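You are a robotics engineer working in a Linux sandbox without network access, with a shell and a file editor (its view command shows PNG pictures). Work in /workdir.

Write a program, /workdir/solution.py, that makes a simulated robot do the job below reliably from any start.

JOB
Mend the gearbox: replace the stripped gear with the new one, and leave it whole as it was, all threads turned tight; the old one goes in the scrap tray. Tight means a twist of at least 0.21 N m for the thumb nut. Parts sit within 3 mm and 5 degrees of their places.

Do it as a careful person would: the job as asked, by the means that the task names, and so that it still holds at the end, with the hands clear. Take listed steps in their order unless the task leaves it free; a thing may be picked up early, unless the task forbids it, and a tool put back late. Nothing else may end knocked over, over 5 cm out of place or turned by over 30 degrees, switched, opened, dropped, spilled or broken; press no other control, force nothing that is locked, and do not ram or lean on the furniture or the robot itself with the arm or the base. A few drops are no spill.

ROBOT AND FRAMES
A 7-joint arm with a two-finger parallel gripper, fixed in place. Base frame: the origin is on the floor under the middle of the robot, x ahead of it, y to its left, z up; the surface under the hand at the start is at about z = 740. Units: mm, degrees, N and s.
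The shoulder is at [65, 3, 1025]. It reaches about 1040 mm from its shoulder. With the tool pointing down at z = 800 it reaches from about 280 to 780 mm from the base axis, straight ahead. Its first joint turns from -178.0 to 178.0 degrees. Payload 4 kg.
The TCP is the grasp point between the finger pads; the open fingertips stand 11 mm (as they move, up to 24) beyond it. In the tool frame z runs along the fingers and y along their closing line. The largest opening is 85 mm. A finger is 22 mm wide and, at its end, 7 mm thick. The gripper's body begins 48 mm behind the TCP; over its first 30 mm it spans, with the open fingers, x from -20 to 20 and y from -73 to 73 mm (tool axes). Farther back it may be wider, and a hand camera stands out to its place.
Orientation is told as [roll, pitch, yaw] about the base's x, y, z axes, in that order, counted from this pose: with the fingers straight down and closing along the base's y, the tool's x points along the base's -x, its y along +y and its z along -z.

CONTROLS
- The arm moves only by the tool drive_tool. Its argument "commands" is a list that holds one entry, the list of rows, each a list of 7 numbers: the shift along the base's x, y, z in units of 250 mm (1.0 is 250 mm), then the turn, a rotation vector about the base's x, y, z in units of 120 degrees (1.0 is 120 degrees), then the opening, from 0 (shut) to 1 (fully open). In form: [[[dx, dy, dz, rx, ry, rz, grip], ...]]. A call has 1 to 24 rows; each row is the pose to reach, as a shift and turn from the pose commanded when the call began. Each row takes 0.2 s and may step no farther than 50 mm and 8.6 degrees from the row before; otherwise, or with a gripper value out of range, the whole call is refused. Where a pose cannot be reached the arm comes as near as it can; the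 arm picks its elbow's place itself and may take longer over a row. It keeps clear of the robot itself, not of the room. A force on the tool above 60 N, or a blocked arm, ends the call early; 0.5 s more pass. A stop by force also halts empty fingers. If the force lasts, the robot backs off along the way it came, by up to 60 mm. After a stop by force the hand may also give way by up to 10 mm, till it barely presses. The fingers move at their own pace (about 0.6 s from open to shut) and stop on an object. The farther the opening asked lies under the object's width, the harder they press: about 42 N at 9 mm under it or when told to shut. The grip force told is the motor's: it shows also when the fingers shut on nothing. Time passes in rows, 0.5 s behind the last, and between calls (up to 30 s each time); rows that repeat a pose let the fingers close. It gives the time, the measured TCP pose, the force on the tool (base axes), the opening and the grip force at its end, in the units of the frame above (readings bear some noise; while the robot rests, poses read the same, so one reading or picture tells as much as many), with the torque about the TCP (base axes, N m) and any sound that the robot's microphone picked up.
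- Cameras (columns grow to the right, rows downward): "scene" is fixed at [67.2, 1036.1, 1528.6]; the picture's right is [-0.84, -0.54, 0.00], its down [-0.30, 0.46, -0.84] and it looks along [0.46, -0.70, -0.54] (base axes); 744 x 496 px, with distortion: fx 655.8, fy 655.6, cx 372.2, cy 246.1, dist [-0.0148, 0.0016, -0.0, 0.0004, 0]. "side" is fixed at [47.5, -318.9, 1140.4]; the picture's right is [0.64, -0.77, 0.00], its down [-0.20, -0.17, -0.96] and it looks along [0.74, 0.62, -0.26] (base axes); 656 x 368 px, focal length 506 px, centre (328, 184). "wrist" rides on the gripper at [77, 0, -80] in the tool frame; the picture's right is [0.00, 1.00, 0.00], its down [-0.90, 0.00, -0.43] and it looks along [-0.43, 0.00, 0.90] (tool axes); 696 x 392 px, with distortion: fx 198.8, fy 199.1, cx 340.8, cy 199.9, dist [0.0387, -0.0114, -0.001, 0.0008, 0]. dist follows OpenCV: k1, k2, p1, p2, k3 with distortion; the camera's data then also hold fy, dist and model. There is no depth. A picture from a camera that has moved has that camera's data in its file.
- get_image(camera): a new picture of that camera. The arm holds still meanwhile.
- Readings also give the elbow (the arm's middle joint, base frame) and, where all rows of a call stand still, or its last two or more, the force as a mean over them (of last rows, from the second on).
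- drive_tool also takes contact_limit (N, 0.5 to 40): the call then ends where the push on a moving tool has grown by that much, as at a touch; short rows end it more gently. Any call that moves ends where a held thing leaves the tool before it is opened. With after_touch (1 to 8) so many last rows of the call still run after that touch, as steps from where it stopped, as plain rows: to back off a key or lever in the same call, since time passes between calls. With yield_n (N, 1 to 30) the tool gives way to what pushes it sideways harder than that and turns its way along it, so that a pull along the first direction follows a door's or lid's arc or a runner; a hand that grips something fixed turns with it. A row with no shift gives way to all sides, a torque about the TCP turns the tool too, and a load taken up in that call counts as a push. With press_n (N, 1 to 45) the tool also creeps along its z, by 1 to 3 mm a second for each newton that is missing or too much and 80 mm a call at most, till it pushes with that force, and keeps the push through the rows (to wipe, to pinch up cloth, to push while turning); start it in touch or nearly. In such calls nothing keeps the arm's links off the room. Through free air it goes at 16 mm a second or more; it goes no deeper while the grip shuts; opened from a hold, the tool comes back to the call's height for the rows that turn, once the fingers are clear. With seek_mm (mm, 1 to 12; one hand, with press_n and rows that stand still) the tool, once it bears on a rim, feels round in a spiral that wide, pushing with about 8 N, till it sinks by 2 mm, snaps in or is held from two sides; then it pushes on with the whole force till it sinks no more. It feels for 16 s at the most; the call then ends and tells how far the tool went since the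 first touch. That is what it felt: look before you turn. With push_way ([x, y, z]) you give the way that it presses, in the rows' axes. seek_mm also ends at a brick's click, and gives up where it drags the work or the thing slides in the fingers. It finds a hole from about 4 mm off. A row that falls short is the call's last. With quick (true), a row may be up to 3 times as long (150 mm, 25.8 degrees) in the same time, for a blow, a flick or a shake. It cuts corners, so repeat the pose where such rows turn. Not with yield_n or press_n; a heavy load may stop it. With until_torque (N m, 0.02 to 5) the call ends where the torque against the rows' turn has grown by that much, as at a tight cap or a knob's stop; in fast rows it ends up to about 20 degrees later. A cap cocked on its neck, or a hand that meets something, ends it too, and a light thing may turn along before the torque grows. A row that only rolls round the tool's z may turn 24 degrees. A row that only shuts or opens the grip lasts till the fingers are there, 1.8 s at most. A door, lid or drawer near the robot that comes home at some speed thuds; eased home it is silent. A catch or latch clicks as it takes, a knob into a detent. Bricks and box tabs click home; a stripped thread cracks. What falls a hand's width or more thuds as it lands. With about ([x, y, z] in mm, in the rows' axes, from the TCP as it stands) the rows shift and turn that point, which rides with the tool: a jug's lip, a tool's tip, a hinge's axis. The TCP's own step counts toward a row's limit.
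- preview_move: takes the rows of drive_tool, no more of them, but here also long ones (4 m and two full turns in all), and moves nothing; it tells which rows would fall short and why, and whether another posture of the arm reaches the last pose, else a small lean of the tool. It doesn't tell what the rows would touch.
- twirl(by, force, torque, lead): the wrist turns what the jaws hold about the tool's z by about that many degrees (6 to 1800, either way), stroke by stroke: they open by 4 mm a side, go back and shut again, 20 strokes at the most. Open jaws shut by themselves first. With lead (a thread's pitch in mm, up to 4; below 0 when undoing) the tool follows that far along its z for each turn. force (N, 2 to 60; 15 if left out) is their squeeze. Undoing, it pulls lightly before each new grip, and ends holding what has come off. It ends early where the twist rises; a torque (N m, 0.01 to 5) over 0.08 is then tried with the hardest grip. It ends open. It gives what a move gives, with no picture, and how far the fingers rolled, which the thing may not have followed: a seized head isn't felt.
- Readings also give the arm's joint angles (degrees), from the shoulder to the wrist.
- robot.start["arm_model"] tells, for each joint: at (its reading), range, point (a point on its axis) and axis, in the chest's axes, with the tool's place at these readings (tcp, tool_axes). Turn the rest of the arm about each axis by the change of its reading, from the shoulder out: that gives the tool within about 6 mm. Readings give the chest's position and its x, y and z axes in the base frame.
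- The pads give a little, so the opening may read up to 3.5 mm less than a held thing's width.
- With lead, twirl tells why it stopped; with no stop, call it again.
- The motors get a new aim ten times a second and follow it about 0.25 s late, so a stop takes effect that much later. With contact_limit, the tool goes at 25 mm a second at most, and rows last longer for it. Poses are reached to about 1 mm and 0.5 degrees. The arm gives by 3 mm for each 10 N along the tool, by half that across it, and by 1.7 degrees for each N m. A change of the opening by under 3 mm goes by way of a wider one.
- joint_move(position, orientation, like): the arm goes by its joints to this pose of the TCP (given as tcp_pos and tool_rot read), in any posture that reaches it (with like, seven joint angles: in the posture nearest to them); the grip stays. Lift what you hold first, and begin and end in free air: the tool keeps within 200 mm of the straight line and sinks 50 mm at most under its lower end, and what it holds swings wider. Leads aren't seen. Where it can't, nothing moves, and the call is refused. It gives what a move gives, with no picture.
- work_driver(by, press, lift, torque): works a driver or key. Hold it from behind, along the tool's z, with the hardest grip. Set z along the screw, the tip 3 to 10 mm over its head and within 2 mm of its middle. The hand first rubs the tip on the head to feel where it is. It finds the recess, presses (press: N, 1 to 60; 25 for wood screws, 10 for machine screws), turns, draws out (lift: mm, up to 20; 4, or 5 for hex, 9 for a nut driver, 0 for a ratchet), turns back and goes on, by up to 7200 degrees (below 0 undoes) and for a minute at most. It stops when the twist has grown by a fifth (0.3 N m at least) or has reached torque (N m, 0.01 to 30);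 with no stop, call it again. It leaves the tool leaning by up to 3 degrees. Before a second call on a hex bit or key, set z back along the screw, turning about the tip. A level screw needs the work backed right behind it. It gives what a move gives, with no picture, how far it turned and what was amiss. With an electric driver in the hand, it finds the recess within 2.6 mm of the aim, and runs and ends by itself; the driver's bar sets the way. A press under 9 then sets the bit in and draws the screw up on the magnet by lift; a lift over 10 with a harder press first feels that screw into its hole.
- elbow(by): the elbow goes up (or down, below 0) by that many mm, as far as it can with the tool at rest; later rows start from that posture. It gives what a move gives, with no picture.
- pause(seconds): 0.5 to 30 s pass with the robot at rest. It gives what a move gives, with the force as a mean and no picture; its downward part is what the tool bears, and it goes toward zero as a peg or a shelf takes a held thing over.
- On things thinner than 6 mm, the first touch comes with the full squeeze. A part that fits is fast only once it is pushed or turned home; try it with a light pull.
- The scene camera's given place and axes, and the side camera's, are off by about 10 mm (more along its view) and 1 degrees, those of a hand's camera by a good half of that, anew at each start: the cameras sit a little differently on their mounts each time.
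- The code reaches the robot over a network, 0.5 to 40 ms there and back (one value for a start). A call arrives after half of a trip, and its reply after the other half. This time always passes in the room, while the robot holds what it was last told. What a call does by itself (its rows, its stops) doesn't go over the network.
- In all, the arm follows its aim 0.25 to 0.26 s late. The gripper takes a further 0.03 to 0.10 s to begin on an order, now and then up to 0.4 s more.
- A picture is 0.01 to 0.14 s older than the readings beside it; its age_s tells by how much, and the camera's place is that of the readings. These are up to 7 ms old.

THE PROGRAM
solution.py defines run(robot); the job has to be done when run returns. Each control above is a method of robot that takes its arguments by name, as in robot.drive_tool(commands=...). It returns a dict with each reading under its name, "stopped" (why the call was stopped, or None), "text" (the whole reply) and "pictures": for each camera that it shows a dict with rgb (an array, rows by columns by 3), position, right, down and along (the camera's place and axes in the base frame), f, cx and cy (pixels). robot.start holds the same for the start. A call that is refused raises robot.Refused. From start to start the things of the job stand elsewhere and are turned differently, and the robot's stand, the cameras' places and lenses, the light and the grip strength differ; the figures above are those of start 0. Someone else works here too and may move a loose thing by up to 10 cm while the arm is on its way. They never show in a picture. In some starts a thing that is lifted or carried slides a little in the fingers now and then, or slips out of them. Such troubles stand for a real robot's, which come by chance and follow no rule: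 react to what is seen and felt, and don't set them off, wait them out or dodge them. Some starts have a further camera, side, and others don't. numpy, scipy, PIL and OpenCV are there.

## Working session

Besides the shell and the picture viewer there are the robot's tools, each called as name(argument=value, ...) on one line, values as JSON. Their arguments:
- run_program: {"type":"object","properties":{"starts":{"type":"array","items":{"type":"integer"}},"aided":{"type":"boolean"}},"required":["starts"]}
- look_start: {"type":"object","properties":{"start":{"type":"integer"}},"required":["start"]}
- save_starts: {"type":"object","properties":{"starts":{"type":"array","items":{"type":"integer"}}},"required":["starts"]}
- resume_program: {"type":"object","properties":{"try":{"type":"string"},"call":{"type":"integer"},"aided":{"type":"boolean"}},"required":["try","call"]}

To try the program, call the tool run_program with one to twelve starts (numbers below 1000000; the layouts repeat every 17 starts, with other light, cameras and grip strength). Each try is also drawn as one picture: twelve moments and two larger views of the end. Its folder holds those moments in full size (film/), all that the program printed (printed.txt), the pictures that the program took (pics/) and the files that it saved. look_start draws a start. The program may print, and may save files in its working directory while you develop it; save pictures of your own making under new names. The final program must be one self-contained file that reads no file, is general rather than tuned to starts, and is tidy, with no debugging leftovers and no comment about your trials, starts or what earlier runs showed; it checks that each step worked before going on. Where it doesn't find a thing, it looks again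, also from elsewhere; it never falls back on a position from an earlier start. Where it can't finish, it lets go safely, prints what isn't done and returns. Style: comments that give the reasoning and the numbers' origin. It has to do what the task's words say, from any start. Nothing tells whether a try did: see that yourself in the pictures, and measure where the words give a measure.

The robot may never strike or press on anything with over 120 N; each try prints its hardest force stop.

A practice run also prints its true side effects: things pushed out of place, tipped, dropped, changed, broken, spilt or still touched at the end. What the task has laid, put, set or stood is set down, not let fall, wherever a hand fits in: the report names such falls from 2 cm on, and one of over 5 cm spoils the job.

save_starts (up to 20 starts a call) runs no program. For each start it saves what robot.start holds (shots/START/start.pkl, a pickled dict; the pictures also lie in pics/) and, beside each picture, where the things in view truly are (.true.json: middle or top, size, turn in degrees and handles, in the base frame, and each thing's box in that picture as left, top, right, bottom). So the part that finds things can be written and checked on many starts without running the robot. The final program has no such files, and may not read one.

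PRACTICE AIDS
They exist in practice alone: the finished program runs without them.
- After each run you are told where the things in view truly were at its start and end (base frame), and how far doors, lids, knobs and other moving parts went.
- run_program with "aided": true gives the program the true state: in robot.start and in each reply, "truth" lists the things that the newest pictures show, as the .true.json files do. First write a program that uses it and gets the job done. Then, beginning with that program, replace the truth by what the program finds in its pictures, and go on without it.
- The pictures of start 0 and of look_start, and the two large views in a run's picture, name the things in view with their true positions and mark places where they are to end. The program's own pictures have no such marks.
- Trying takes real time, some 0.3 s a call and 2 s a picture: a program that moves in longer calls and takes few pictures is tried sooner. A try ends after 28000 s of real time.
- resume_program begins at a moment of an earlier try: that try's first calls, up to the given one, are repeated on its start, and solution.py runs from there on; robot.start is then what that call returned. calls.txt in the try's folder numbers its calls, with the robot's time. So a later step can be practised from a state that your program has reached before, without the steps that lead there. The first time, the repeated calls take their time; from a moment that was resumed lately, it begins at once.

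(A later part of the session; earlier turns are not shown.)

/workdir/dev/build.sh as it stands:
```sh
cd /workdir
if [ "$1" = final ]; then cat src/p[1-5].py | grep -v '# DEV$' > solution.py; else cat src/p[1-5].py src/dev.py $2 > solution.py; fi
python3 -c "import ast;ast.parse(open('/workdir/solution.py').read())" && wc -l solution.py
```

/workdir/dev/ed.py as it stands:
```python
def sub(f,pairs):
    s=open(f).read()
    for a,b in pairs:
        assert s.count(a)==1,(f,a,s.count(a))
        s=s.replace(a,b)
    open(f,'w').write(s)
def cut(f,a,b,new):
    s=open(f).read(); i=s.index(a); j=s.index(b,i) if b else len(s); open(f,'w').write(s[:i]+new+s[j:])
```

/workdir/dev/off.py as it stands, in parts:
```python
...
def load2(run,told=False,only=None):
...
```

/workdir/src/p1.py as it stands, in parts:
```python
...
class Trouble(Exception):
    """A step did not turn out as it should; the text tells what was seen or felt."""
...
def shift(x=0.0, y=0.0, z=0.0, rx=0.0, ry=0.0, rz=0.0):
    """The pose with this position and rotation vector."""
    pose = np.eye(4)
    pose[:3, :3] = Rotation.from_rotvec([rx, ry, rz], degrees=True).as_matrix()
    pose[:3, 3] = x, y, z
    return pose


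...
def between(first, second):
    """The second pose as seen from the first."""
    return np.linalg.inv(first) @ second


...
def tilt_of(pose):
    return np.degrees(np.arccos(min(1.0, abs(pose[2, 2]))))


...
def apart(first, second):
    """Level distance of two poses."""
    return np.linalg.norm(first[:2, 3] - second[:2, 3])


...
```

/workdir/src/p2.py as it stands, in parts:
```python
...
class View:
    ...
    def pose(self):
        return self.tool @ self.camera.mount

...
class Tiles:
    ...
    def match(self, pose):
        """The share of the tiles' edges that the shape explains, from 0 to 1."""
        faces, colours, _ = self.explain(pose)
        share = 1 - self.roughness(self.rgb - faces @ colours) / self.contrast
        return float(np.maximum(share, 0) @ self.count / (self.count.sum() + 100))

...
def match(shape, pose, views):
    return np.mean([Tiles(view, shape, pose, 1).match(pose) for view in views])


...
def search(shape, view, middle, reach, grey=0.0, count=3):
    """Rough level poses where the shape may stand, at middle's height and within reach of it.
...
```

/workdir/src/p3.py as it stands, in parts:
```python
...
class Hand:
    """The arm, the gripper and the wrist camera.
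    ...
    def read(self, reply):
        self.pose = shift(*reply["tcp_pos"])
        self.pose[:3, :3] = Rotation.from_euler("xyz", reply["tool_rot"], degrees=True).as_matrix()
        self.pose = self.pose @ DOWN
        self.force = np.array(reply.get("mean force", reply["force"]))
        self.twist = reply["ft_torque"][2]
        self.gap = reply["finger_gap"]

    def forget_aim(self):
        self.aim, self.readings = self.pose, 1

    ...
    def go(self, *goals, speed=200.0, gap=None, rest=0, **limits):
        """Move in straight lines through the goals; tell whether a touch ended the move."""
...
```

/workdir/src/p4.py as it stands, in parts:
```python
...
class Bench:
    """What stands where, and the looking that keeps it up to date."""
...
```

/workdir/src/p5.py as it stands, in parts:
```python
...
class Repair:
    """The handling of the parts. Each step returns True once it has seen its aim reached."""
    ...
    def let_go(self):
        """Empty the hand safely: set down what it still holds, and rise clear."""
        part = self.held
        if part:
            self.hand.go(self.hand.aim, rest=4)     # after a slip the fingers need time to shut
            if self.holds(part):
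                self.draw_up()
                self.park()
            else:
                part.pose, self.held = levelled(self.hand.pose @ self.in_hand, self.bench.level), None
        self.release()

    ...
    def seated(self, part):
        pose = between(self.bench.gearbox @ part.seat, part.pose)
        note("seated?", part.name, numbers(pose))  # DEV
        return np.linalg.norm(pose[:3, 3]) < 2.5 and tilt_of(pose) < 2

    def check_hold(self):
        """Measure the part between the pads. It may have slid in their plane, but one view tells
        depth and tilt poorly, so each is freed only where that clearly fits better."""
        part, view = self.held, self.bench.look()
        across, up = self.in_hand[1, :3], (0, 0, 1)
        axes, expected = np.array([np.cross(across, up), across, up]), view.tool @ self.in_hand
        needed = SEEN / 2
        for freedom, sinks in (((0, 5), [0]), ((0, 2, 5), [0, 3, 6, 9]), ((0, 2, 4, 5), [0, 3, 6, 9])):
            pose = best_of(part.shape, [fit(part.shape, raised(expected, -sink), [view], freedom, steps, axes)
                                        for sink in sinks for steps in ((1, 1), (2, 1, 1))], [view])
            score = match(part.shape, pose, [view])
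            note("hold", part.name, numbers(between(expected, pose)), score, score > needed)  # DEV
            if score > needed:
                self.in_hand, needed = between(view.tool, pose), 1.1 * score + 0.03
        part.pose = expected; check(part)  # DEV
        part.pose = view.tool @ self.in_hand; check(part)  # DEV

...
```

```bash
cd /workdir; cat > dev/t18.py <<'E'
exec(open('dev/off.py').read()); exec(open('src/p5.py').read())
import re,types
def note(*a): print('   ',*['%.2f'%x if isinstance(x,float) else x for x in a])
for s in map(int,sys.argv[1:]):
    cam,vs,keep=load2(f'008_start{s}')
    R=Repair.__new__(Repair); B=R.bench=Bench(None); B.gearbox=keep['gearbox']; B.level=B.gearbox[2,3]; seen=set()
    for l in open(f'runs/008_start{s}/notes.txt'):
        m=re.match(r'(\d+) \d+ FOUND (.*?) \[(.*?)\] ERR (.*)',l)
        if not m or int(m[1]) in seen: continue
        p=np.array(m[3].split(),float); n=int(m[1]); seen.add(n)
        if p[2]<810: continue
        R.held=[t for t in B.things if t.name==m[2]][0]; B.look=lambda: vs[n]; R.in_hand=between(vs[n].tool,shift(*p[:3],rz=p[3])); print(s,n,m[2],m[4]); R.check_hold()
E
time python3 dev/t18.py 1 10 | cut -c1-100
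```

```text
1 280 new gear [0.49 0.32 0.02] yaw 0.2 true tilt 0
    hold new gear [ 0.07 -0.13  0.    0.12  0.  ] 0.27 True
    hold new gear [ 0.1  -0.19  0.23  0.13  0.  ] 0.27 False
    hold new gear [ 0.09 -0.15  0.18  0.13  0.03] 0.27 False
1 299 large gear [ 0.4 -0.3  0. ] yaw 0.1 true tilt 0
    hold large gear [0.41 0.   0.   0.02 0.  ] 0.42 True
    hold large gear [0.9  0.01 0.6  0.05 0.  ] 0.42 False
    hold large gear [ 1.14 -0.01  0.85  0.02  0.57] 0.43 False
1 317 small gear [-0.19  0.49 -0.2 ] yaw 0.1 true tilt 0
    hold small gear [-0.03  0.05  0.   -0.46  0.  ] 0.36 True
    hold small gear [-0.21  0.38 -0.5  -0.38  0.  ] 0.36 False
    hold small gear [-0.29  0.52 -0.67 -0.37  0.38] 0.36 False
1 335 cover [-0.49 -0.2  -0.31] yaw 0.0 true tilt 0
    hold cover [ 0.04 -0.    0.    0.07  0.  ] 0.56 True
    hold cover [ 0.02 -0.   -0.3   0.08  0.  ] 0.59 False
    hold cover [ 0.   -0.   -0.31  0.07  0.09] 0.60 False
1 380 cover [-0.01  0.14  0.67] yaw 0.4 true tilt 1
    hold cover [ 0.38 -0.    0.    0.05  0.  ] 0.50 True
    hold cover [ 0.41 -0.   -0.31  0.06  0.  ] 0.50 False
    hold cover [ 0.19  0.   -0.9   0.01  1.23] 0.60 True
1 395 cover [-0.07  0.2   2.39] yaw -0.5 true tilt 3
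    hold cover [0.74 0.   0.   0.04 0.  ] 0.41 True
    hold cover [ 0.72 -0.    0.13  0.07  0.  ] 0.42 False
    hold cover [ 0.53  0.   -2.58 -0.01  3.01] 0.59 True
1 423 cover [ 0.5  -0.27  0.91] yaw 0.5 true tilt 3
    hold cover [0.42 0.   0.   0.11 0.  ] 0.38 True
    hold cover [ 0.24 -0.    0.68  0.06  0.  ] 0.40 False
    hold cover [-0.    0.   -1.01  0.    2.55] 0.58 True
1 438 cover [-0.43 -0.04  0.27] yaw 0.3 true tilt 2
    hold cover [ 0.3  -0.    0.    0.17  0.  ] 0.44 True
    hold cover [ 0.3  -0.    0.08  0.13  0.  ] 0.45 False
    hold cover [-0.03  0.   -0.88  0.04  2.02] 0.59 True
10 290 new gear [-0.51  0.78  5.52] yaw 0.4 true tilt 0
    hold new gear [2.03 3.42 0.   0.05 0.  ] 0.24 True
    hold new gear [ 0.22  0.37 -4.41 -0.28  0.  ] 0.40 True
    hold new gear [ 0.08  0.14 -4.74 -0.21  0.15] 0.44 False
10 314 large gear [-0.26  0.    0.12] yaw -0.1 true tilt 0
    hold large gear [0.05 0.   0.   0.23 0.  ] 0.48 True
    hold large gear [ 0.83 -0.    0.93  0.22  0.  ] 0.49 False
    hold large gear [ 1.25 -0.    1.41  0.23  0.65] 0.50 False
10 332 small gear [-0.18 -0.41 -0.18] yaw -0.0 true tilt 0
    hold small gear [ 0.06 -0.11  0.   -0.44  0.  ] 0.34 True
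    hold small gear [ 0.26 -0.45  0.5  -0.32  0.  ] 0.33 False
    hold small gear [ 0.2  -0.36  0.41 -0.45  0.18] 0.34 False
10 350 cover [ 0.02  0.04 -0.48] yaw 0.2 true tilt 0
    hold cover [-0.01 -0.    0.   -0.1   0.  ] 0.52 True
    hold cover [-0.06  0.   -0.1  -0.1   0.  ] 0.52 False
    hold cover [-0.02 -0.   -0.09 -0.1   0.07] 0.52 False
10 368 thumb nut [0.31 0.36 0.07] yaw 7.2 true tilt 1
    hold thumb nut [-0.25 -0.04  0.    0.37  0.  ] 0.52 True
    hold thumb nut [-0.23 -0.04  0.03  0.26  0.  ] 0.55 False
    hold thumb nut [0.81 0.16 1.06 0.04 1.88] 0.54 False
10 451 thumb nut [-0.43  0.43  0.07] yaw 7.1 true tilt 0
    hold thumb nut [ 0.1   0.03  0.   -0.07  0.  ] 0.48 True
    hold thumb nut [ 0.11  0.03 -0.02 -0.07  0.  ] 0.48 False
    hold thumb nut [ 0.09  0.03 -0.   -0.07  0.  ] 0.48 False
10 473 thumb nut [-0.28  1.65  0.07] yaw -7.0 true tilt 180
    hold thumb nut [ 0.31  1.77  0.   -0.25  0.  ] 0.29 True
    hold thumb nut [-0.21 -1.46 -4.45 -0.04  0.  ] 0.53 True
    hold thumb nut [-0.21 -1.36 -4.35 -0.04  0.17] 0.53 False
10 495 thumb nut [0.22 0.43 0.07] yaw 8.1 true tilt 1
    hold thumb nut [-0.08 -0.42  0.   -1.13  0.  ] 0.53 True
    hold thumb nut [-0.03 -0.15  0.34 -1.1   0.  ] 0.54 False
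    hold thumb nut [ 0.08  0.12  0.61 -0.92  0.69] 0.53 False
real	0m26.118s
user	0m24.874s
sys	0m0.701s
```

```bash
cd /workdir; python3 - <<'E'
exec(open('dev/ed.py').read())
sub('src/p5.py',[('''                self.in_hand, needed = between(view.tool, pose), 1.1 * score + 0.03
''','''                self.in_hand = between(view.tool, pose)
                # A part that has sunk looks much like one that has moved aside.
                needed = score if apart(pose, expected) > 0.9 else 1.1 * score + 0.03
''')])
E
sh dev/build.sh dev
```

```text
1416 solution.py
```

run_program(starts=[1,20,21,22,23,25,26,28], aided=true)

```text
start 1: the program ran to its end; ended at 939 s after 598 calls; force stops 0; side effects: none; picture: runs/009_start1/film.png
truly, at the start (base frame, mm): new gear middle [792.0, -259.0, 758.0], turned 34.0 degrees; small gear middle [690.0, 26.0, 788.0], turned -90.0 degrees; large gear middle [690.0, -15.0, 788.0], turned -90.0 degrees; gearbox cover middle [690.0, 10.0, 803.0], turned -90.0 degrees; thumb nut middle [690.0, 96.0, 808.0], turned -90.0 degrees; thumb nut middle [690.0, -76.0, 808.0], turned -90.0 degrees; stripped gear middle [690.0, 26.0, 776.0], turned -90.0 degrees; scrap tray top [745.0, 225.0, 755.0], turned -90.0 degrees; gearbox base middle [690.0, 10.0, 784.0], turned -90.0 degrees; gearbox kit board middle [670.0, 10.0, 751.0], turned -90.0 degrees
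truly, at the end (base frame, mm): new gear middle [690.0, 26.0, 776.0], turned 149.0 degrees; small gear middle [690.0, 26.0, 788.0], turned -91.0 degrees; large gear middle [690.0, -15.0, 788.0], turned -90.0 degrees; gearbox cover middle [689.0, 10.0, 803.0], turned -90.0 degrees; thumb nut middle [690.0, 96.0, 808.0], turned -177.0 degrees; thumb nut middle [689.0, -76.0, 808.0], turned -119.0 degrees; stripped gear middle [745.0, 225.0, 762.0], turned -163.0 degrees; scrap tray top [745.0, 225.0, 755.0], turned -90.0 degrees; gearbox base middle [690.0, 10.0, 784.0], turned -90.0 degrees; gearbox kit board middle [670.0, 10.0, 751.0], turned -90.0 degrees; scrap tray middle [745.0, 225.0, 765.0], turned -90.0 degrees; drive gearbox leaflet middle [937.0, 17.0, 873.0], turned -90.0 degrees
The gearbox is mended and the stripped gear lies in the scrap tray.
calls 598 clock 939.2 real 1545 cpu 71 troubles 2 pecks 0

start 20: the program ran to its end; ended at 871 s after 555 calls; force stops 0; side effects: none; picture: runs/009_start20/film.png
truly, at the start (base frame, mm): new gear middle [742.0, -61.0, 758.0], turned -139.0 degrees; large gear middle [640.0, -116.0, 788.0], turned -90.0 degrees; gearbox cover middle [640.0, -90.0, 803.0], turned -90.0 degrees; thumb nut middle [640.0, -4.0, 808.0], turned -90.0 degrees; thumb nut middle [640.0, -176.0, 808.0], turned -90.0 degrees; stripped gear middle [640.0, -74.0, 776.0], turned -90.0 degrees; scrap tray top [695.0, 125.0, 755.0], turned -90.0 degrees
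truly, at the end (base frame, mm): new gear middle [640.0, -74.0, 776.0], turned -150.0 degrees; large gear middle [640.0, -115.0, 788.0], turned -90.0 degrees; gearbox cover middle [640.0, -90.0, 803.0], turned -90.0 degrees; thumb nut middle [640.0, -4.0, 808.0], turned 145.0 degrees; thumb nut middle [640.0, -176.0, 808.0], turned -136.0 degrees; stripped gear middle [695.0, 125.0, 762.0], turned -169.0 degrees; scrap tray top [695.0, 125.0, 755.0], turned -90.0 degrees; gearbox base middle [640.0, -90.0, 784.0], turned -90.0 degrees; gearbox kit board middle [620.0, -90.0, 751.0], turned -90.0 degrees; scrap tray middle [695.0, 125.0, 765.0], turned -90.0 degrees; drive gearbox leaflet middle [890.0, -75.0, 873.0], turned -90.0 degrees
The gearbox is mended and the stripped gear lies in the scrap tray.
calls 555 clock 871.0 real 1448 cpu 65 troubles 0 pecks 2

start 21: the program ran to its end; ended at 880 s after 564 calls; force stops 0; side effects: none; picture: runs/009_start21/film.png
truly, at the start (base frame, mm): new gear middle [678.0, -227.0, 758.0], turned -42.0 degrees; small gear middle [640.0, 76.0, 788.0], turned -90.0 degrees; large gear middle [640.0, 34.0, 788.0], turned -90.0 degrees; gearbox cover middle [640.0, 60.0, 803.0], turned -90.0 degrees; thumb nut middle [640.0, 146.0, 808.0], turned -90.0 degrees; thumb nut middle [640.0, -26.0, 808.0], turned -90.0 degrees; stripped gear middle [640.0, 76.0, 776.0], turned -90.0 degrees; scrap tray top [695.0, 275.0, 755.0], turned -90.0 degrees; scrap tray middle [695.0, 275.0, 765.0], turned -90.0 degrees; gearbox base middle [640.0, 60.0, 784.0], turned -90.0 degrees; gearbox kit board middle [620.0, 60.0, 751.0], turned -90.0 degrees
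truly, at the end (base frame, mm): new gear middle [640.0, 76.0, 776.0], turned -30.0 degrees; small gear middle [640.0, 76.0, 788.0], turned -90.0 degrees; large gear middle [640.0, 35.0, 788.0], turned -90.0 degrees; gearbox cover middle [640.0, 60.0, 803.0], turned -90.0 degrees; thumb nut middle [640.0, 146.0, 808.0], turned 141.0 degrees; thumb nut middle [640.0, -26.0, 808.0], turned -176.0 degrees; stripped gear middle [696.0, 275.0, 762.0], turned -83.0 degrees; scrap tray top [695.0, 275.0, 755.0], turned -90.0 degrees; gearbox base middle [640.0, 60.0, 784.0], turned -90.0 degrees; gearbox kit board middle [620.0, 60.0, 751.0], turned -90.0 degrees; scrap tray middle [695.0, 275.0, 765.0], turned -90.0 degrees; drive gearbox leaflet middle [887.0, 62.0, 873.0], turned -89.0 degrees
The gearbox is mended and the stripped gear lies in the scrap tray.
calls 564 clock 880.1 real 1512 cpu 64 troubles 0 pecks 1

start 22: the program ran to its end; ended at 1104 s after 699 calls; force stops 0; side effects: none; picture: runs/009_start22/film.png
truly, at the start (base frame, mm): new gear middle [737.0, -7.0, 758.0], turned 96.0 degrees; small gear middle [640.0, -24.0, 788.0], turned -90.0 degrees; large gear middle [640.0, -65.0, 788.0], turned -90.0 degrees; gearbox cover middle [640.0, -40.0, 803.0], turned -90.0 degrees; thumb nut middle [640.0, 46.0, 808.0], turned -90.0 degrees; thumb nut middle [640.0, -126.0, 808.0], turned -90.0 degrees; stripped gear middle [640.0, -24.0, 776.0], turned -90.0 degrees; scrap tray top [695.0, 175.0, 755.0], turned -90.0 degrees
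truly, at the end (base frame, mm): new gear middle [639.0, -23.0, 776.0], turned 90.0 degrees; small gear middle [639.0, -23.0, 788.0], turned -88.0 degrees; large gear middle [639.0, -65.0, 788.0], turned -90.0 degrees; gearbox cover middle [639.0, -40.0, 803.0], turned -90.0 degrees; thumb nut middle [639.0, 46.0, 808.0], turned 65.0 degrees; thumb nut middle [639.0, -126.0, 808.0], turned -98.0 degrees; stripped gear middle [694.0, 175.0, 762.0], turned -151.0 degrees; scrap tray top [695.0, 175.0, 755.0], turned -90.0 degrees; gearbox base middle [639.0, -40.0, 784.0], turned -90.0 degrees; gearbox kit board middle [620.0, -40.0, 751.0], turned -90.0 degrees; scrap tray middle [695.0, 175.0, 765.0], turned -90.0 degrees; drive gearbox leaflet middle [885.0, -40.0, 873.0], turned -90.0 degrees
The gearbox is mended and the stripped gear lies in the scrap tray.
calls 699 clock 1104.4 real 1844 cpu 66 troubles 0 pecks 2

start 23: the program ran to its end; ended at 897 s after 571 calls; force stops 0; side effects: none; picture: runs/009_start23/film.png
truly, at the start (base frame, mm): new gear middle [692.0, -180.0, 758.0], turned 86.0 degrees; gear spacer middle [690.0, 34.0, 776.0], turned -90.0 degrees; small gear middle [690.0, 76.0, 788.0], turned -90.0 degrees; large gear middle [690.0, 34.0, 788.0], turned -90.0 degrees; gearbox cover middle [690.0, 60.0, 803.0], turned -90.0 degrees; thumb nut middle [690.0, 146.0, 808.0], turned -90.0 degrees; thumb nut middle [690.0, -26.0, 808.0], turned -90.0 degrees; stripped gear middle [690.0, 76.0, 776.0], turned -90.0 degrees; scrap tray top [745.0, 275.0, 755.0], turned -90.0 degrees; gearbox kit board middle [670.0, 60.0, 751.0], turned -90.0 degrees; gearbox base middle [690.0, 60.0, 784.0], turned -90.0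 degrees
truly, at the end (base frame, mm): new gear middle [690.0, 77.0, 776.0], turned 92.0 degrees; gear spacer middle [690.0, 35.0, 776.0], turned -90.0 degrees; small gear middle [690.0, 76.0, 788.0], turned -90.0 degrees; large gear middle [690.0, 35.0, 788.0], turned -89.0 degrees; gearbox cover middle [691.0, 60.0, 803.0], turned -90.0 degrees; thumb nut middle [690.0, 146.0, 808.0], turned -177.0 degrees; thumb nut middle [691.0, -26.0, 808.0], turned -179.0 degrees; stripped gear middle [746.0, 275.0, 762.0], turned -160.0 degrees; scrap tray top [745.0, 275.0, 755.0], turned -90.0 degrees; gearbox base middle [690.0, 60.0, 784.0], turned -90.0 degrees; gearbox kit board middle [670.0, 60.0, 751.0], turned -90.0 degrees; scrap tray middle [745.0, 275.0, 765.0], turned -90.0 degrees; drive gearbox leaflet middle [942.0, 97.0, 873.0], turned -90.0 degrees
The gearbox is mended and the stripped gear lies in the scrap tray.
calls 571 clock 897.0 real 1496 cpu 63 troubles 0 pecks 3

start 25: the program ran to its end; ended at 875 s after 558 calls; force stops 0; side effects: none; picture: runs/009_start25/film.png
truly, at the start (base frame, mm): new gear middle [801.0, -12.0, 758.0], turned -5.0 degrees; gear spacer middle [690.0, -65.0, 776.0], turned -90.0 degrees; small gear middle [690.0, -24.0, 788.0], turned -90.0 degrees; large gear middle [690.0, -65.0, 788.0], turned -90.0 degrees; gearbox cover middle [690.0, -40.0, 803.0], turned -90.0 degrees; thumb nut middle [690.0, 46.0, 808.0], turned -90.0 degrees; thumb nut middle [690.0, -126.0, 808.0], turned -90.0 degrees; stripped gear middle [690.0, -24.0, 776.0], turned -90.0 degrees; scrap tray top [745.0, 175.0, 755.0], turned -90.0 degrees
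truly, at the end (base frame, mm): new gear middle [690.0, -24.0, 776.0], turned 90.0 degrees; gear spacer middle [690.0, -65.0, 776.0], turned -90.0 degrees; small gear middle [690.0, -24.0, 788.0], turned -90.0 degrees; large gear middle [690.0, -65.0, 788.0], turned -90.0 degrees; gearbox cover middle [690.0, -40.0, 803.0], turned -90.0 degrees; thumb nut middle [690.0, 46.0, 808.0], turned -177.0 degrees; thumb nut middle [690.0, -126.0, 808.0], turned -79.0 degrees; stripped gear middle [745.0, 175.0, 762.0], turned -167.0 degrees; scrap tray top [745.0, 175.0, 755.0], turned -90.0 degrees; gearbox base middle [690.0, -40.0, 784.0], turned -90.0 degrees; gearbox kit board middle [670.0, -40.0, 751.0], turned -90.0 degrees; scrap tray middle [745.0, 175.0, 765.0], turned -90.0 degrees; drive gearbox leaflet middle [935.0, -40.0, 873.0], turned -90.0 degrees
The gearbox is mended and the stripped gear lies in the scrap tray.
calls 558 clock 874.9 real 1448 cpu 60 troubles 0 pecks 0

start 26: the program ran to its end; ended at 896 s after 565 calls; force stops 0; side effects: none; picture: runs/009_start26/film.png
truly, at the start (base frame, mm): new gear middle [770.0, -140.0, 758.0], turned 84.0 degrees; gear spacer middle [690.0, -66.0, 776.0], turned -90.0 degrees; small gear middle [690.0, -24.0, 788.0], turned -90.0 degrees; large gear middle [690.0, -66.0, 788.0], turned -90.0 degrees; gearbox cover middle [690.0, -40.0, 803.0], turned -90.0 degrees; thumb nut middle [690.0, 46.0, 808.0], turned -90.0 degrees; thumb nut middle [690.0, -126.0, 808.0], turned -90.0 degrees; stripped gear middle [690.0, -24.0, 776.0], turned -90.0 degrees; scrap tray top [745.0, 175.0, 755.0], turned -90.0 degrees
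truly, at the end (base frame, mm): new gear middle [690.0, -24.0, 776.0], turned 150.0 degrees; gear spacer middle [689.0, -65.0, 776.0], turned -90.0 degrees; small gear middle [690.0, -24.0, 788.0], turned -90.0 degrees; large gear middle [690.0, -66.0, 788.0], turned -90.0 degrees; gearbox cover middle [690.0, -40.0, 803.0], turned -90.0 degrees; thumb nut middle [690.0, 46.0, 808.0], turned -178.0 degrees; thumb nut middle [689.0, -126.0, 808.0], turned -99.0 degrees; stripped gear middle [745.0, 176.0, 762.0], turned -167.0 degrees; scrap tray top [745.0, 175.0, 755.0], turned -90.0 degrees; gearbox base middle [690.0, -40.0, 784.0], turned -90.0 degrees; gearbox kit board middle [670.0, -40.0, 751.0], turned -90.0 degrees; scrap tray middle [745.0, 175.0, 765.0], turned -90.0 degrees; drive gearbox leaflet middle [937.0, -34.0, 873.0], turned -91.0 degrees
The gearbox is mended and the stripped gear lies in the scrap tray.
calls 565 clock 895.9 real 1445 cpu 66 troubles 0 pecks 1

start 28: the program ran to its end; ended at 930 s after 590 calls; force stops 0; side effects: none; picture: runs/009_start28/film.png
truly, at the start (base frame, mm): new gear middle [751.0, -185.0, 758.0], turned 76.0 degrees; gear spacer middle [690.0, 34.0, 776.0], turned -90.0 degrees; small gear middle [690.0, 76.0, 788.0], turned -90.0 degrees; large gear middle [690.0, 34.0, 788.0], turned -90.0 degrees; gearbox cover middle [690.0, 60.0, 803.0], turned -90.0 degrees; thumb nut middle [690.0, 146.0, 808.0], turned -90.0 degrees; thumb nut middle [690.0, -26.0, 808.0], turned -90.0 degrees; stripped gear middle [690.0, 76.0, 776.0], turned -90.0 degrees; scrap tray top [745.0, 275.0, 755.0], turned -90.0 degrees; gearbox base middle [690.0, 60.0, 784.0], turned -90.0 degrees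; gearbox kit board middle [670.0, 60.0, 751.0], turned -90.0 degrees
truly, at the end (base frame, mm): new gear middle [690.0, 77.0, 776.0], turned 90.0 degrees; gear spacer middle [690.0, 35.0, 776.0], turned -90.0 degrees; small gear middle [690.0, 77.0, 788.0], turned -90.0 degrees; large gear middle [690.0, 35.0, 788.0], turned -90.0 degrees; gearbox cover middle [690.0, 60.0, 803.0], turned -90.0 degrees; thumb nut middle [690.0, 146.0, 808.0], turned -177.0 degrees; thumb nut middle [690.0, -26.0, 808.0], turned -176.0 degrees; stripped gear middle [744.0, 275.0, 762.0], turned -159.0 degrees; scrap tray top [745.0, 275.0, 755.0], turned -90.0 degrees; gearbox base middle [690.0, 60.0, 784.0], turned -90.0 degrees; gearbox kit board middle [670.0, 60.0, 751.0], turned -90.0 degrees; scrap tray middle [745.0, 275.0, 765.0], turned -90.0 degrees; drive gearbox leaflet middle [938.0, 74.0, 873.0], turned -90.0 degrees
The gearbox is mended and the stripped gear lies in the scrap tray.
calls 590 clock 929.6 real 1567 cpu 67 troubles 1 pecks 4
```

```bash
cd /workdir; cat > dev/rep.py <<'E'
import sys,glob,re
for d in sorted(glob.glob(f'runs/{sys.argv[1]}*')):
    try: L=open(d+'/notes.txt').read().split('\n')
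    except FileNotFoundError: print(d,'no notes'); continue
    print('==',d); pk=[]
    for i,l in enumerate(L):
        if 'trouble' in l: print(l[:130])
        if 'peck' in l: pk.append(' '.join(l.split()[4:]).replace(' short','').replace('gear ',''))
        if 'tight at' in l:
            t=[]; j=i-1
            while ' drive 2 ' in L[j] or ' drive 1 ' in L[j]:
                m=re.search(r'Tz (\S+) gap (\S+)',L[j]); 
                if float(m[2])>35: break
                t.append(int(round(100*float(m[1])))); j-=1
            print(l.split()[0],'tight h',l.split()[-1],t[::-1])
        if ' hold ' in l and l.endswith('True') and ' hold ' in L[i-1]: print(l[:100])
        if 'seated?' in l:
            v=[float(x) for x in re.search(r'\[(.*)\]',l)[1].split()]
            if max(map(abs,v[:2]))<20 and (max(map(abs,v[:3]))>1.0 or v[4]>0): print(l)
    if pk: print('pecks:',pk)
E
python3 dev/rep.py 009
```

```text
== runs/009_start1
297 503 ##   trouble: the fingers shut to 0 mm, which is not the large gear
368 592 ##   trouble: stopped in row 10: the held thing left the tool; the commanded pose is now the measured on
485 tight h -0.9 [-3, 19, 21, 23, 35, 39]
495 784 seated? thumb nut [-0.44  0.19 -1.62 17.18  0.  ]
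587 tight h -1.0 [-12, 18, 11, 12, 5, 3, 4, -5, -9, 16, 26, 33, 36]
== runs/009_start20
446 tight h -1.2 [16, 17, 38, 37]
456 721 seated? thumb nut [-0.19  0.23 -1.01  0.91  0.  ]
544 tight h -1.7 [-1, 24, 18, 37, 40]
554 869 seated? thumb nut [-0.49  0.35 -1.46  2.34  0.  ]
pecks: ['thumb nut 5.2 0 [-0.3 -0.6]', 'thumb nut 4.9 1 [-0.4 -0.9]']
== runs/009_start21
450 tight h -1.4 [-8, -19, -14, 13, 22, 33, 35]
553 tight h -1.2 [-3, 13, 15, 6, 2, -2, -13, -21, 10, 22, 27, 29, 35, 39]
563 878 seated? thumb nut [-0.57  0.14 -1.45 17.45  0.  ]
pecks: ['new 15.1 0 [0.5 0.2]']
== runs/009_start22
455 tight h -1.2 [-1, -5, -8, 13, 22, 21, 18, 35, 44]
550 tight h -1.1 [13, 26, 34, 27, 36, 48]
560 861 seated? thumb nut [-0.83 -0.15 -0.74 15.37  3.  ]
620 981 hold thumb nut [-0.21 -0.11 -1.58  4.2   0.  ] 0.46 True
688 tight h -1.5 [5, 31, 33]
pecks: ['small 13.2 0 [ 0.1 -0.2]', 'small 12.6 1 [0.9 0.1]']
== runs/009_start23
456 tight h -1.1 [-10, -14, -5, 16, 24, 25, 28, 39, 41]
466 740 seated? thumb nut [-0.46  0.06 -1.24 17.65  0.  ]
560 tight h -0.9 [3, 17, 13, 7, 4, 4, -8, -7, -18, -9, 19, 26, 27, 40, 39]
pecks: ['new 19.4 0 [-0.7 -0.3]', 'new 7.9 1 [-0.4 -0.4]', 'new 8.3 1 [-1.1 -0.9]']
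== runs/009_start25
447 tight h -1.1 [2, 16, 26, 38, 41]
457 721 seated? thumb nut [ 0.01 -0.37 -1.44 17.53  0.  ]
547 tight h -1.0 [-5, 8, -1, -8, -8, 20, 19, 27, 24, 37, 41]
557 873 seated? thumb nut [-0.14  0.14 -1.11 -0.64  0.  ]
== runs/009_start26
454 tight h -1.2 [-8, -3, -13, 11, 21, 20, 32, 18, 37, 41]
554 tight h -1.2 [-4, 1, -3, -6, -11, 6, 14, 21, 28, 33, 36]
pecks: ['cover 7.9 0 [-0.2 0.2]']
== runs/009_start28
270 467 ##   trouble: the fingers shut to 0 mm, which is not the new gear
475 tight h -1.3 [-13, -12, 14, 23, 25, 34, 32]
579 tight h -1.2 [2, 23, 20, 16, 10, 10, 3, -3, -6, -13, 0, 19, 21, 34, 36]
589 927 seated? thumb nut [-0.52  0.28 -1.37 -0.3   0.  ]
pecks: ['cover 18.1 0 [ 1. -0.8]', 'cover 19.2 1 [-0.7 0.2]', 'cover 7.9 2 [ 0.7 -1.4]', 'cover 7.9 1 [ 0.2 -0.6]']
```

```bash
cd /workdir; awk '$1>=364 && $1<=384' runs/009_start1/notes.txt | cut -c1-220;  awk '$1>=292 && $1<=310' runs/009_start1/notes.txt | grep -v ' drive' | cut -c1-220; sed -n 368,369p runs/009_start1/calls.txt | cut -c1-300
```

```text
364 586 drive 2 {} [ 599.9 -259.   859.5  270.    -0.2    0. ] miss [ 0.33 -0.54  0.34 -0.   -0.2  -0.01] F [ 0.6  1.  -0.1] Tz -0.03 gap 49.90 
365 587 drive 2 {} [ 601.1 -259.   797.1  270.    -0.2    0. ] miss [ 0.33  0.66  0.26 -0.   -0.2  -0.01] F [-0.9  1.3 -0.2] Tz 0.02 gap 49.90 
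366 589 drive 4 {'contact_limit': 5} [ 600.4 -258.6  781.2  270.    -0.1    0. ] miss [ 0.73 -0.04  0.16 -0.   -0.1  -0.01] F [-0.7  0.3  0.8] Tz 0.00 gap 49.90 
367 590 drive 1 {} [ 600.2 -258.7  781.3  270.    -0.1    0. ] miss [ 0.57 -0.24  0.05 -0.   -0.09 -0.01] F [-0.07  0.08  0.13] Tz -0.02 gap 36.00 
368 592 drive 15 {} [650.5 -98.  859.2 270.3   0.1   0.1] miss [-119.78  -39.24   -6.49    0.1     0.2    -0.39] F [0.6 3.6 0.3] Tz -0.05 gap 0.00 stopped in row 10: the held thing left the tool; the commanded pose is
368 592 ##   trouble: stopped in row 10: the held thing left the tool; the commanded pose is now the measured on
369 594 drive 5 {} [ 649.9 -103.4  859.5  270.    -0.2    0.1] miss [-5.4  -0.63 -0.31  0.   -0.3   0.3 ] F [-0.02 -0.12 -0.15] Tz -0.01 gap 0.00 
370 595 drive 1 {} [ 649.9 -103.4  859.4  270.    -0.2    0.1] miss [-2.7  -0.31 -0.05  0.   -0.15  0.15] F [-0.13 -0.08 -0.21] Tz 0.00 gap 49.60 
371 596 drive 4 {} [689.2 -52.6 859.5 270.   -0.2   0.1] miss [-2.68 -0.7   0.34  0.1  -0.2   0.  ] F [0.64 0.27 0.25] Tz -0.03 gap 85.40 
373 598 drive 4 {} [690.    7.8 860.1 269.7  -0.2   0.1] miss [-2.28  0.1  -0.26  0.1  -0.2   0.3 ] F [0.21 0.3  0.09] Tz 0.00 gap 85.40 
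374 598 plate [689.91  10.1  751.84  90.15   0.  ] moved [-0.31 -0.06  0.    0.13  0.  ] 0.40
375 600 drive 7 {} [ 649.4 -175.8  859.   269.7   -0.2    0.1] miss [-0.73 -0.47  0.84  0.1  -0.2   0.3 ] F [-0.02 -0.4  -0.16] Tz 0.00 gap 85.40 
377 602 drive 4 {} [ 649.1 -115.7  860.1  269.8   -0.2    0.1] miss [-0.63 -0.77 -0.26  0.1  -0.2   0.2 ] F [0.11 0.48 0.41] Tz 0.00 gap 85.40 
378 602   candidate cover [ 640.72 -119.23  749.09   80.23    3.2 ] [0.04 0.06] [ 0.18 -0.39]
378 602   candidate cover [ 625.68 -224.99  761.5   116.26    0.48] [0.65 0.66] [ 0.03 -0.06]
379 608 drive 7 {} [ 624.3 -286.2  859.8  269.9    0.     0.1] miss [-1.21 -1.38  0.04  0.1   0.    0.1 ] F [-0.04 -0.55 -0.11] Tz 0.00 gap 85.40 
381 609 drive 4 {} [ 624.8 -224.2  859.5  269.9   -0.1    0.1] miss [ 0.79 -0.88  0.34  0.1  -0.1   0.1 ] F [-0.41  0.58 -0.08] Tz 0.03 gap 85.40 
382 609   candidate cover [ 625.57 -225.2   761.46  116.4     0.23] [0.71 0.7 ] [ 0.02 -0.04]
382 609   rested [0.71 0.71 0.69]
382 609 FOUND cover [ 625.55 -225.18  761.84  116.41    0.  ] ERR [ 0.55 -0.18  0.39] yaw 0.4 true tilt 0
382 609 seated? cover [-234.91   64.56  -34.4    26.37    0.  ]
382 609 grasp cover 1.95 [ 620.66 -215.33  781.36  296.41    0.      0.  ] 50
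383 612 drive 5 {} [ 620.1  -216.    859.5   296.2    -0.05   -0.13] miss [-0.35 -0.8   0.34 -0.1  -0.1   0.21] F [ 0.4 -1.   0.4] Tz -0.01 gap 50.60 
384 613 drive 2 {} [ 621.2  -216.3   796.7   296.1    -0.09   -0.04] miss [-1.11  0.05  0.66  0.   -0.1   0.31] F [ 0.6 -0.7  0.7] Tz -0.01 gap 50.60 
293 496   candidate large gear [ 699.53 -170.44  751.49   90.07    0.37] [0.68 0.65] [-0.98  0.95]
293 496   rested [0.66 0.66 0.66]
293 496 FOUND large gear [ 699.61 -170.4   751.84   90.1     0.  ] ERR [-0.39  0.6  -0.01] yaw 0.1 true tilt 0
293 496 seated? large gear [-154.89  -10.08  -30.2     0.18    0.  ]
293 496 grasp large gear 12.25 [ 699.61 -170.4   775.02  270.1     0.      0.  ] 66
297 503 ##   trouble: the fingers shut to 0 mm, which is not the large gear
303 508 plate [689.77  10.55 751.84  90.05   0.  ] moved [ 0.33 -0.05  0.    0.02  0.  ] 0.40
307 512   candidate large gear [ 700.41 -170.75  752.51  142.6     7.06] [0.02 0.01] [ 0.19 -0.42]
307 512   candidate large gear [ 733.06 -213.23  752.44   87.95    1.38] [0.68 0.72] [-0.94  0.95]
368 592.5 s drive_tool
369 594.1 s drive_tool
```

```bash
cd /workdir; python3 - <<'E'
exec(open('dev/ed.py').read())
sub('src/p5.py',[('''        return np.linalg.norm(pose[:3, 3]) < 2.5 and tilt_of(pose) < 2
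''','''        return (np.linalg.norm(pose[:2, 3]) < 2.5 and -4 < pose[2, 3] < 2.5
                and np.radians(tilt_of(pose)) * part.shape.size[0] < 2)
'''),
('''            self.hand.go(self.hand.aim, rest=4)     # after a slip the fingers need time to shut
''','''            self.hand.go(self.hand.aim, rest=4)     # after a slip, arm and fingers come to rest
            self.hand.forget_aim()
''')])
E
cat > src/x2.py <<'E'

# practice only: open the fingers by chance while carrying, to exercise the recovery
SLIP_P = 0.35
_rng = np.random.default_rng()
_take, _drive = Repair.draw_up, Hand.drive
ST = dict(left=None, width=0, count={})
def draw_up(self):
    n = ST['count'].get(id(self.held), 0)
    ST['left'] = _rng.uniform(0.3, 1.7) if _rng.random() < SLIP_P * (1.6 if 'nut' in self.held.name else 1) and n < 2 else None
    ST['width'] = self.held.width; ST['part'] = self.held; ST['R'] = self
    _take(self)
def drive(self, rows, **limits):
    if ST['left'] is not None and ST['R'].held is ST['part'] and self.opening == 0:
        k = int(ST['left'] / 0.2)
        if k < len(rows):
            ST['left'] = None; ST['count'][id(ST['part'])] = ST['count'].get(id(ST['part']), 0) + 1
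            rows = np.array(list(rows) + [rows[-1]] * 4, float)[:k + 4]; rows[k:, 6] = ST['width'] + 8
            _drive(self, rows); _drive(self, [[0] * 7])
            raise Trouble('PRACTICE SLIP of the ' + ST['part'].name)
        ST['left'] -= 0.2 * len(rows)
    return _drive(self, rows, **limits)
Repair.draw_up, Hand.drive = draw_up, drive
E
sh dev/build.sh dev src/x2.py
```

```text
1440 solution.py
```

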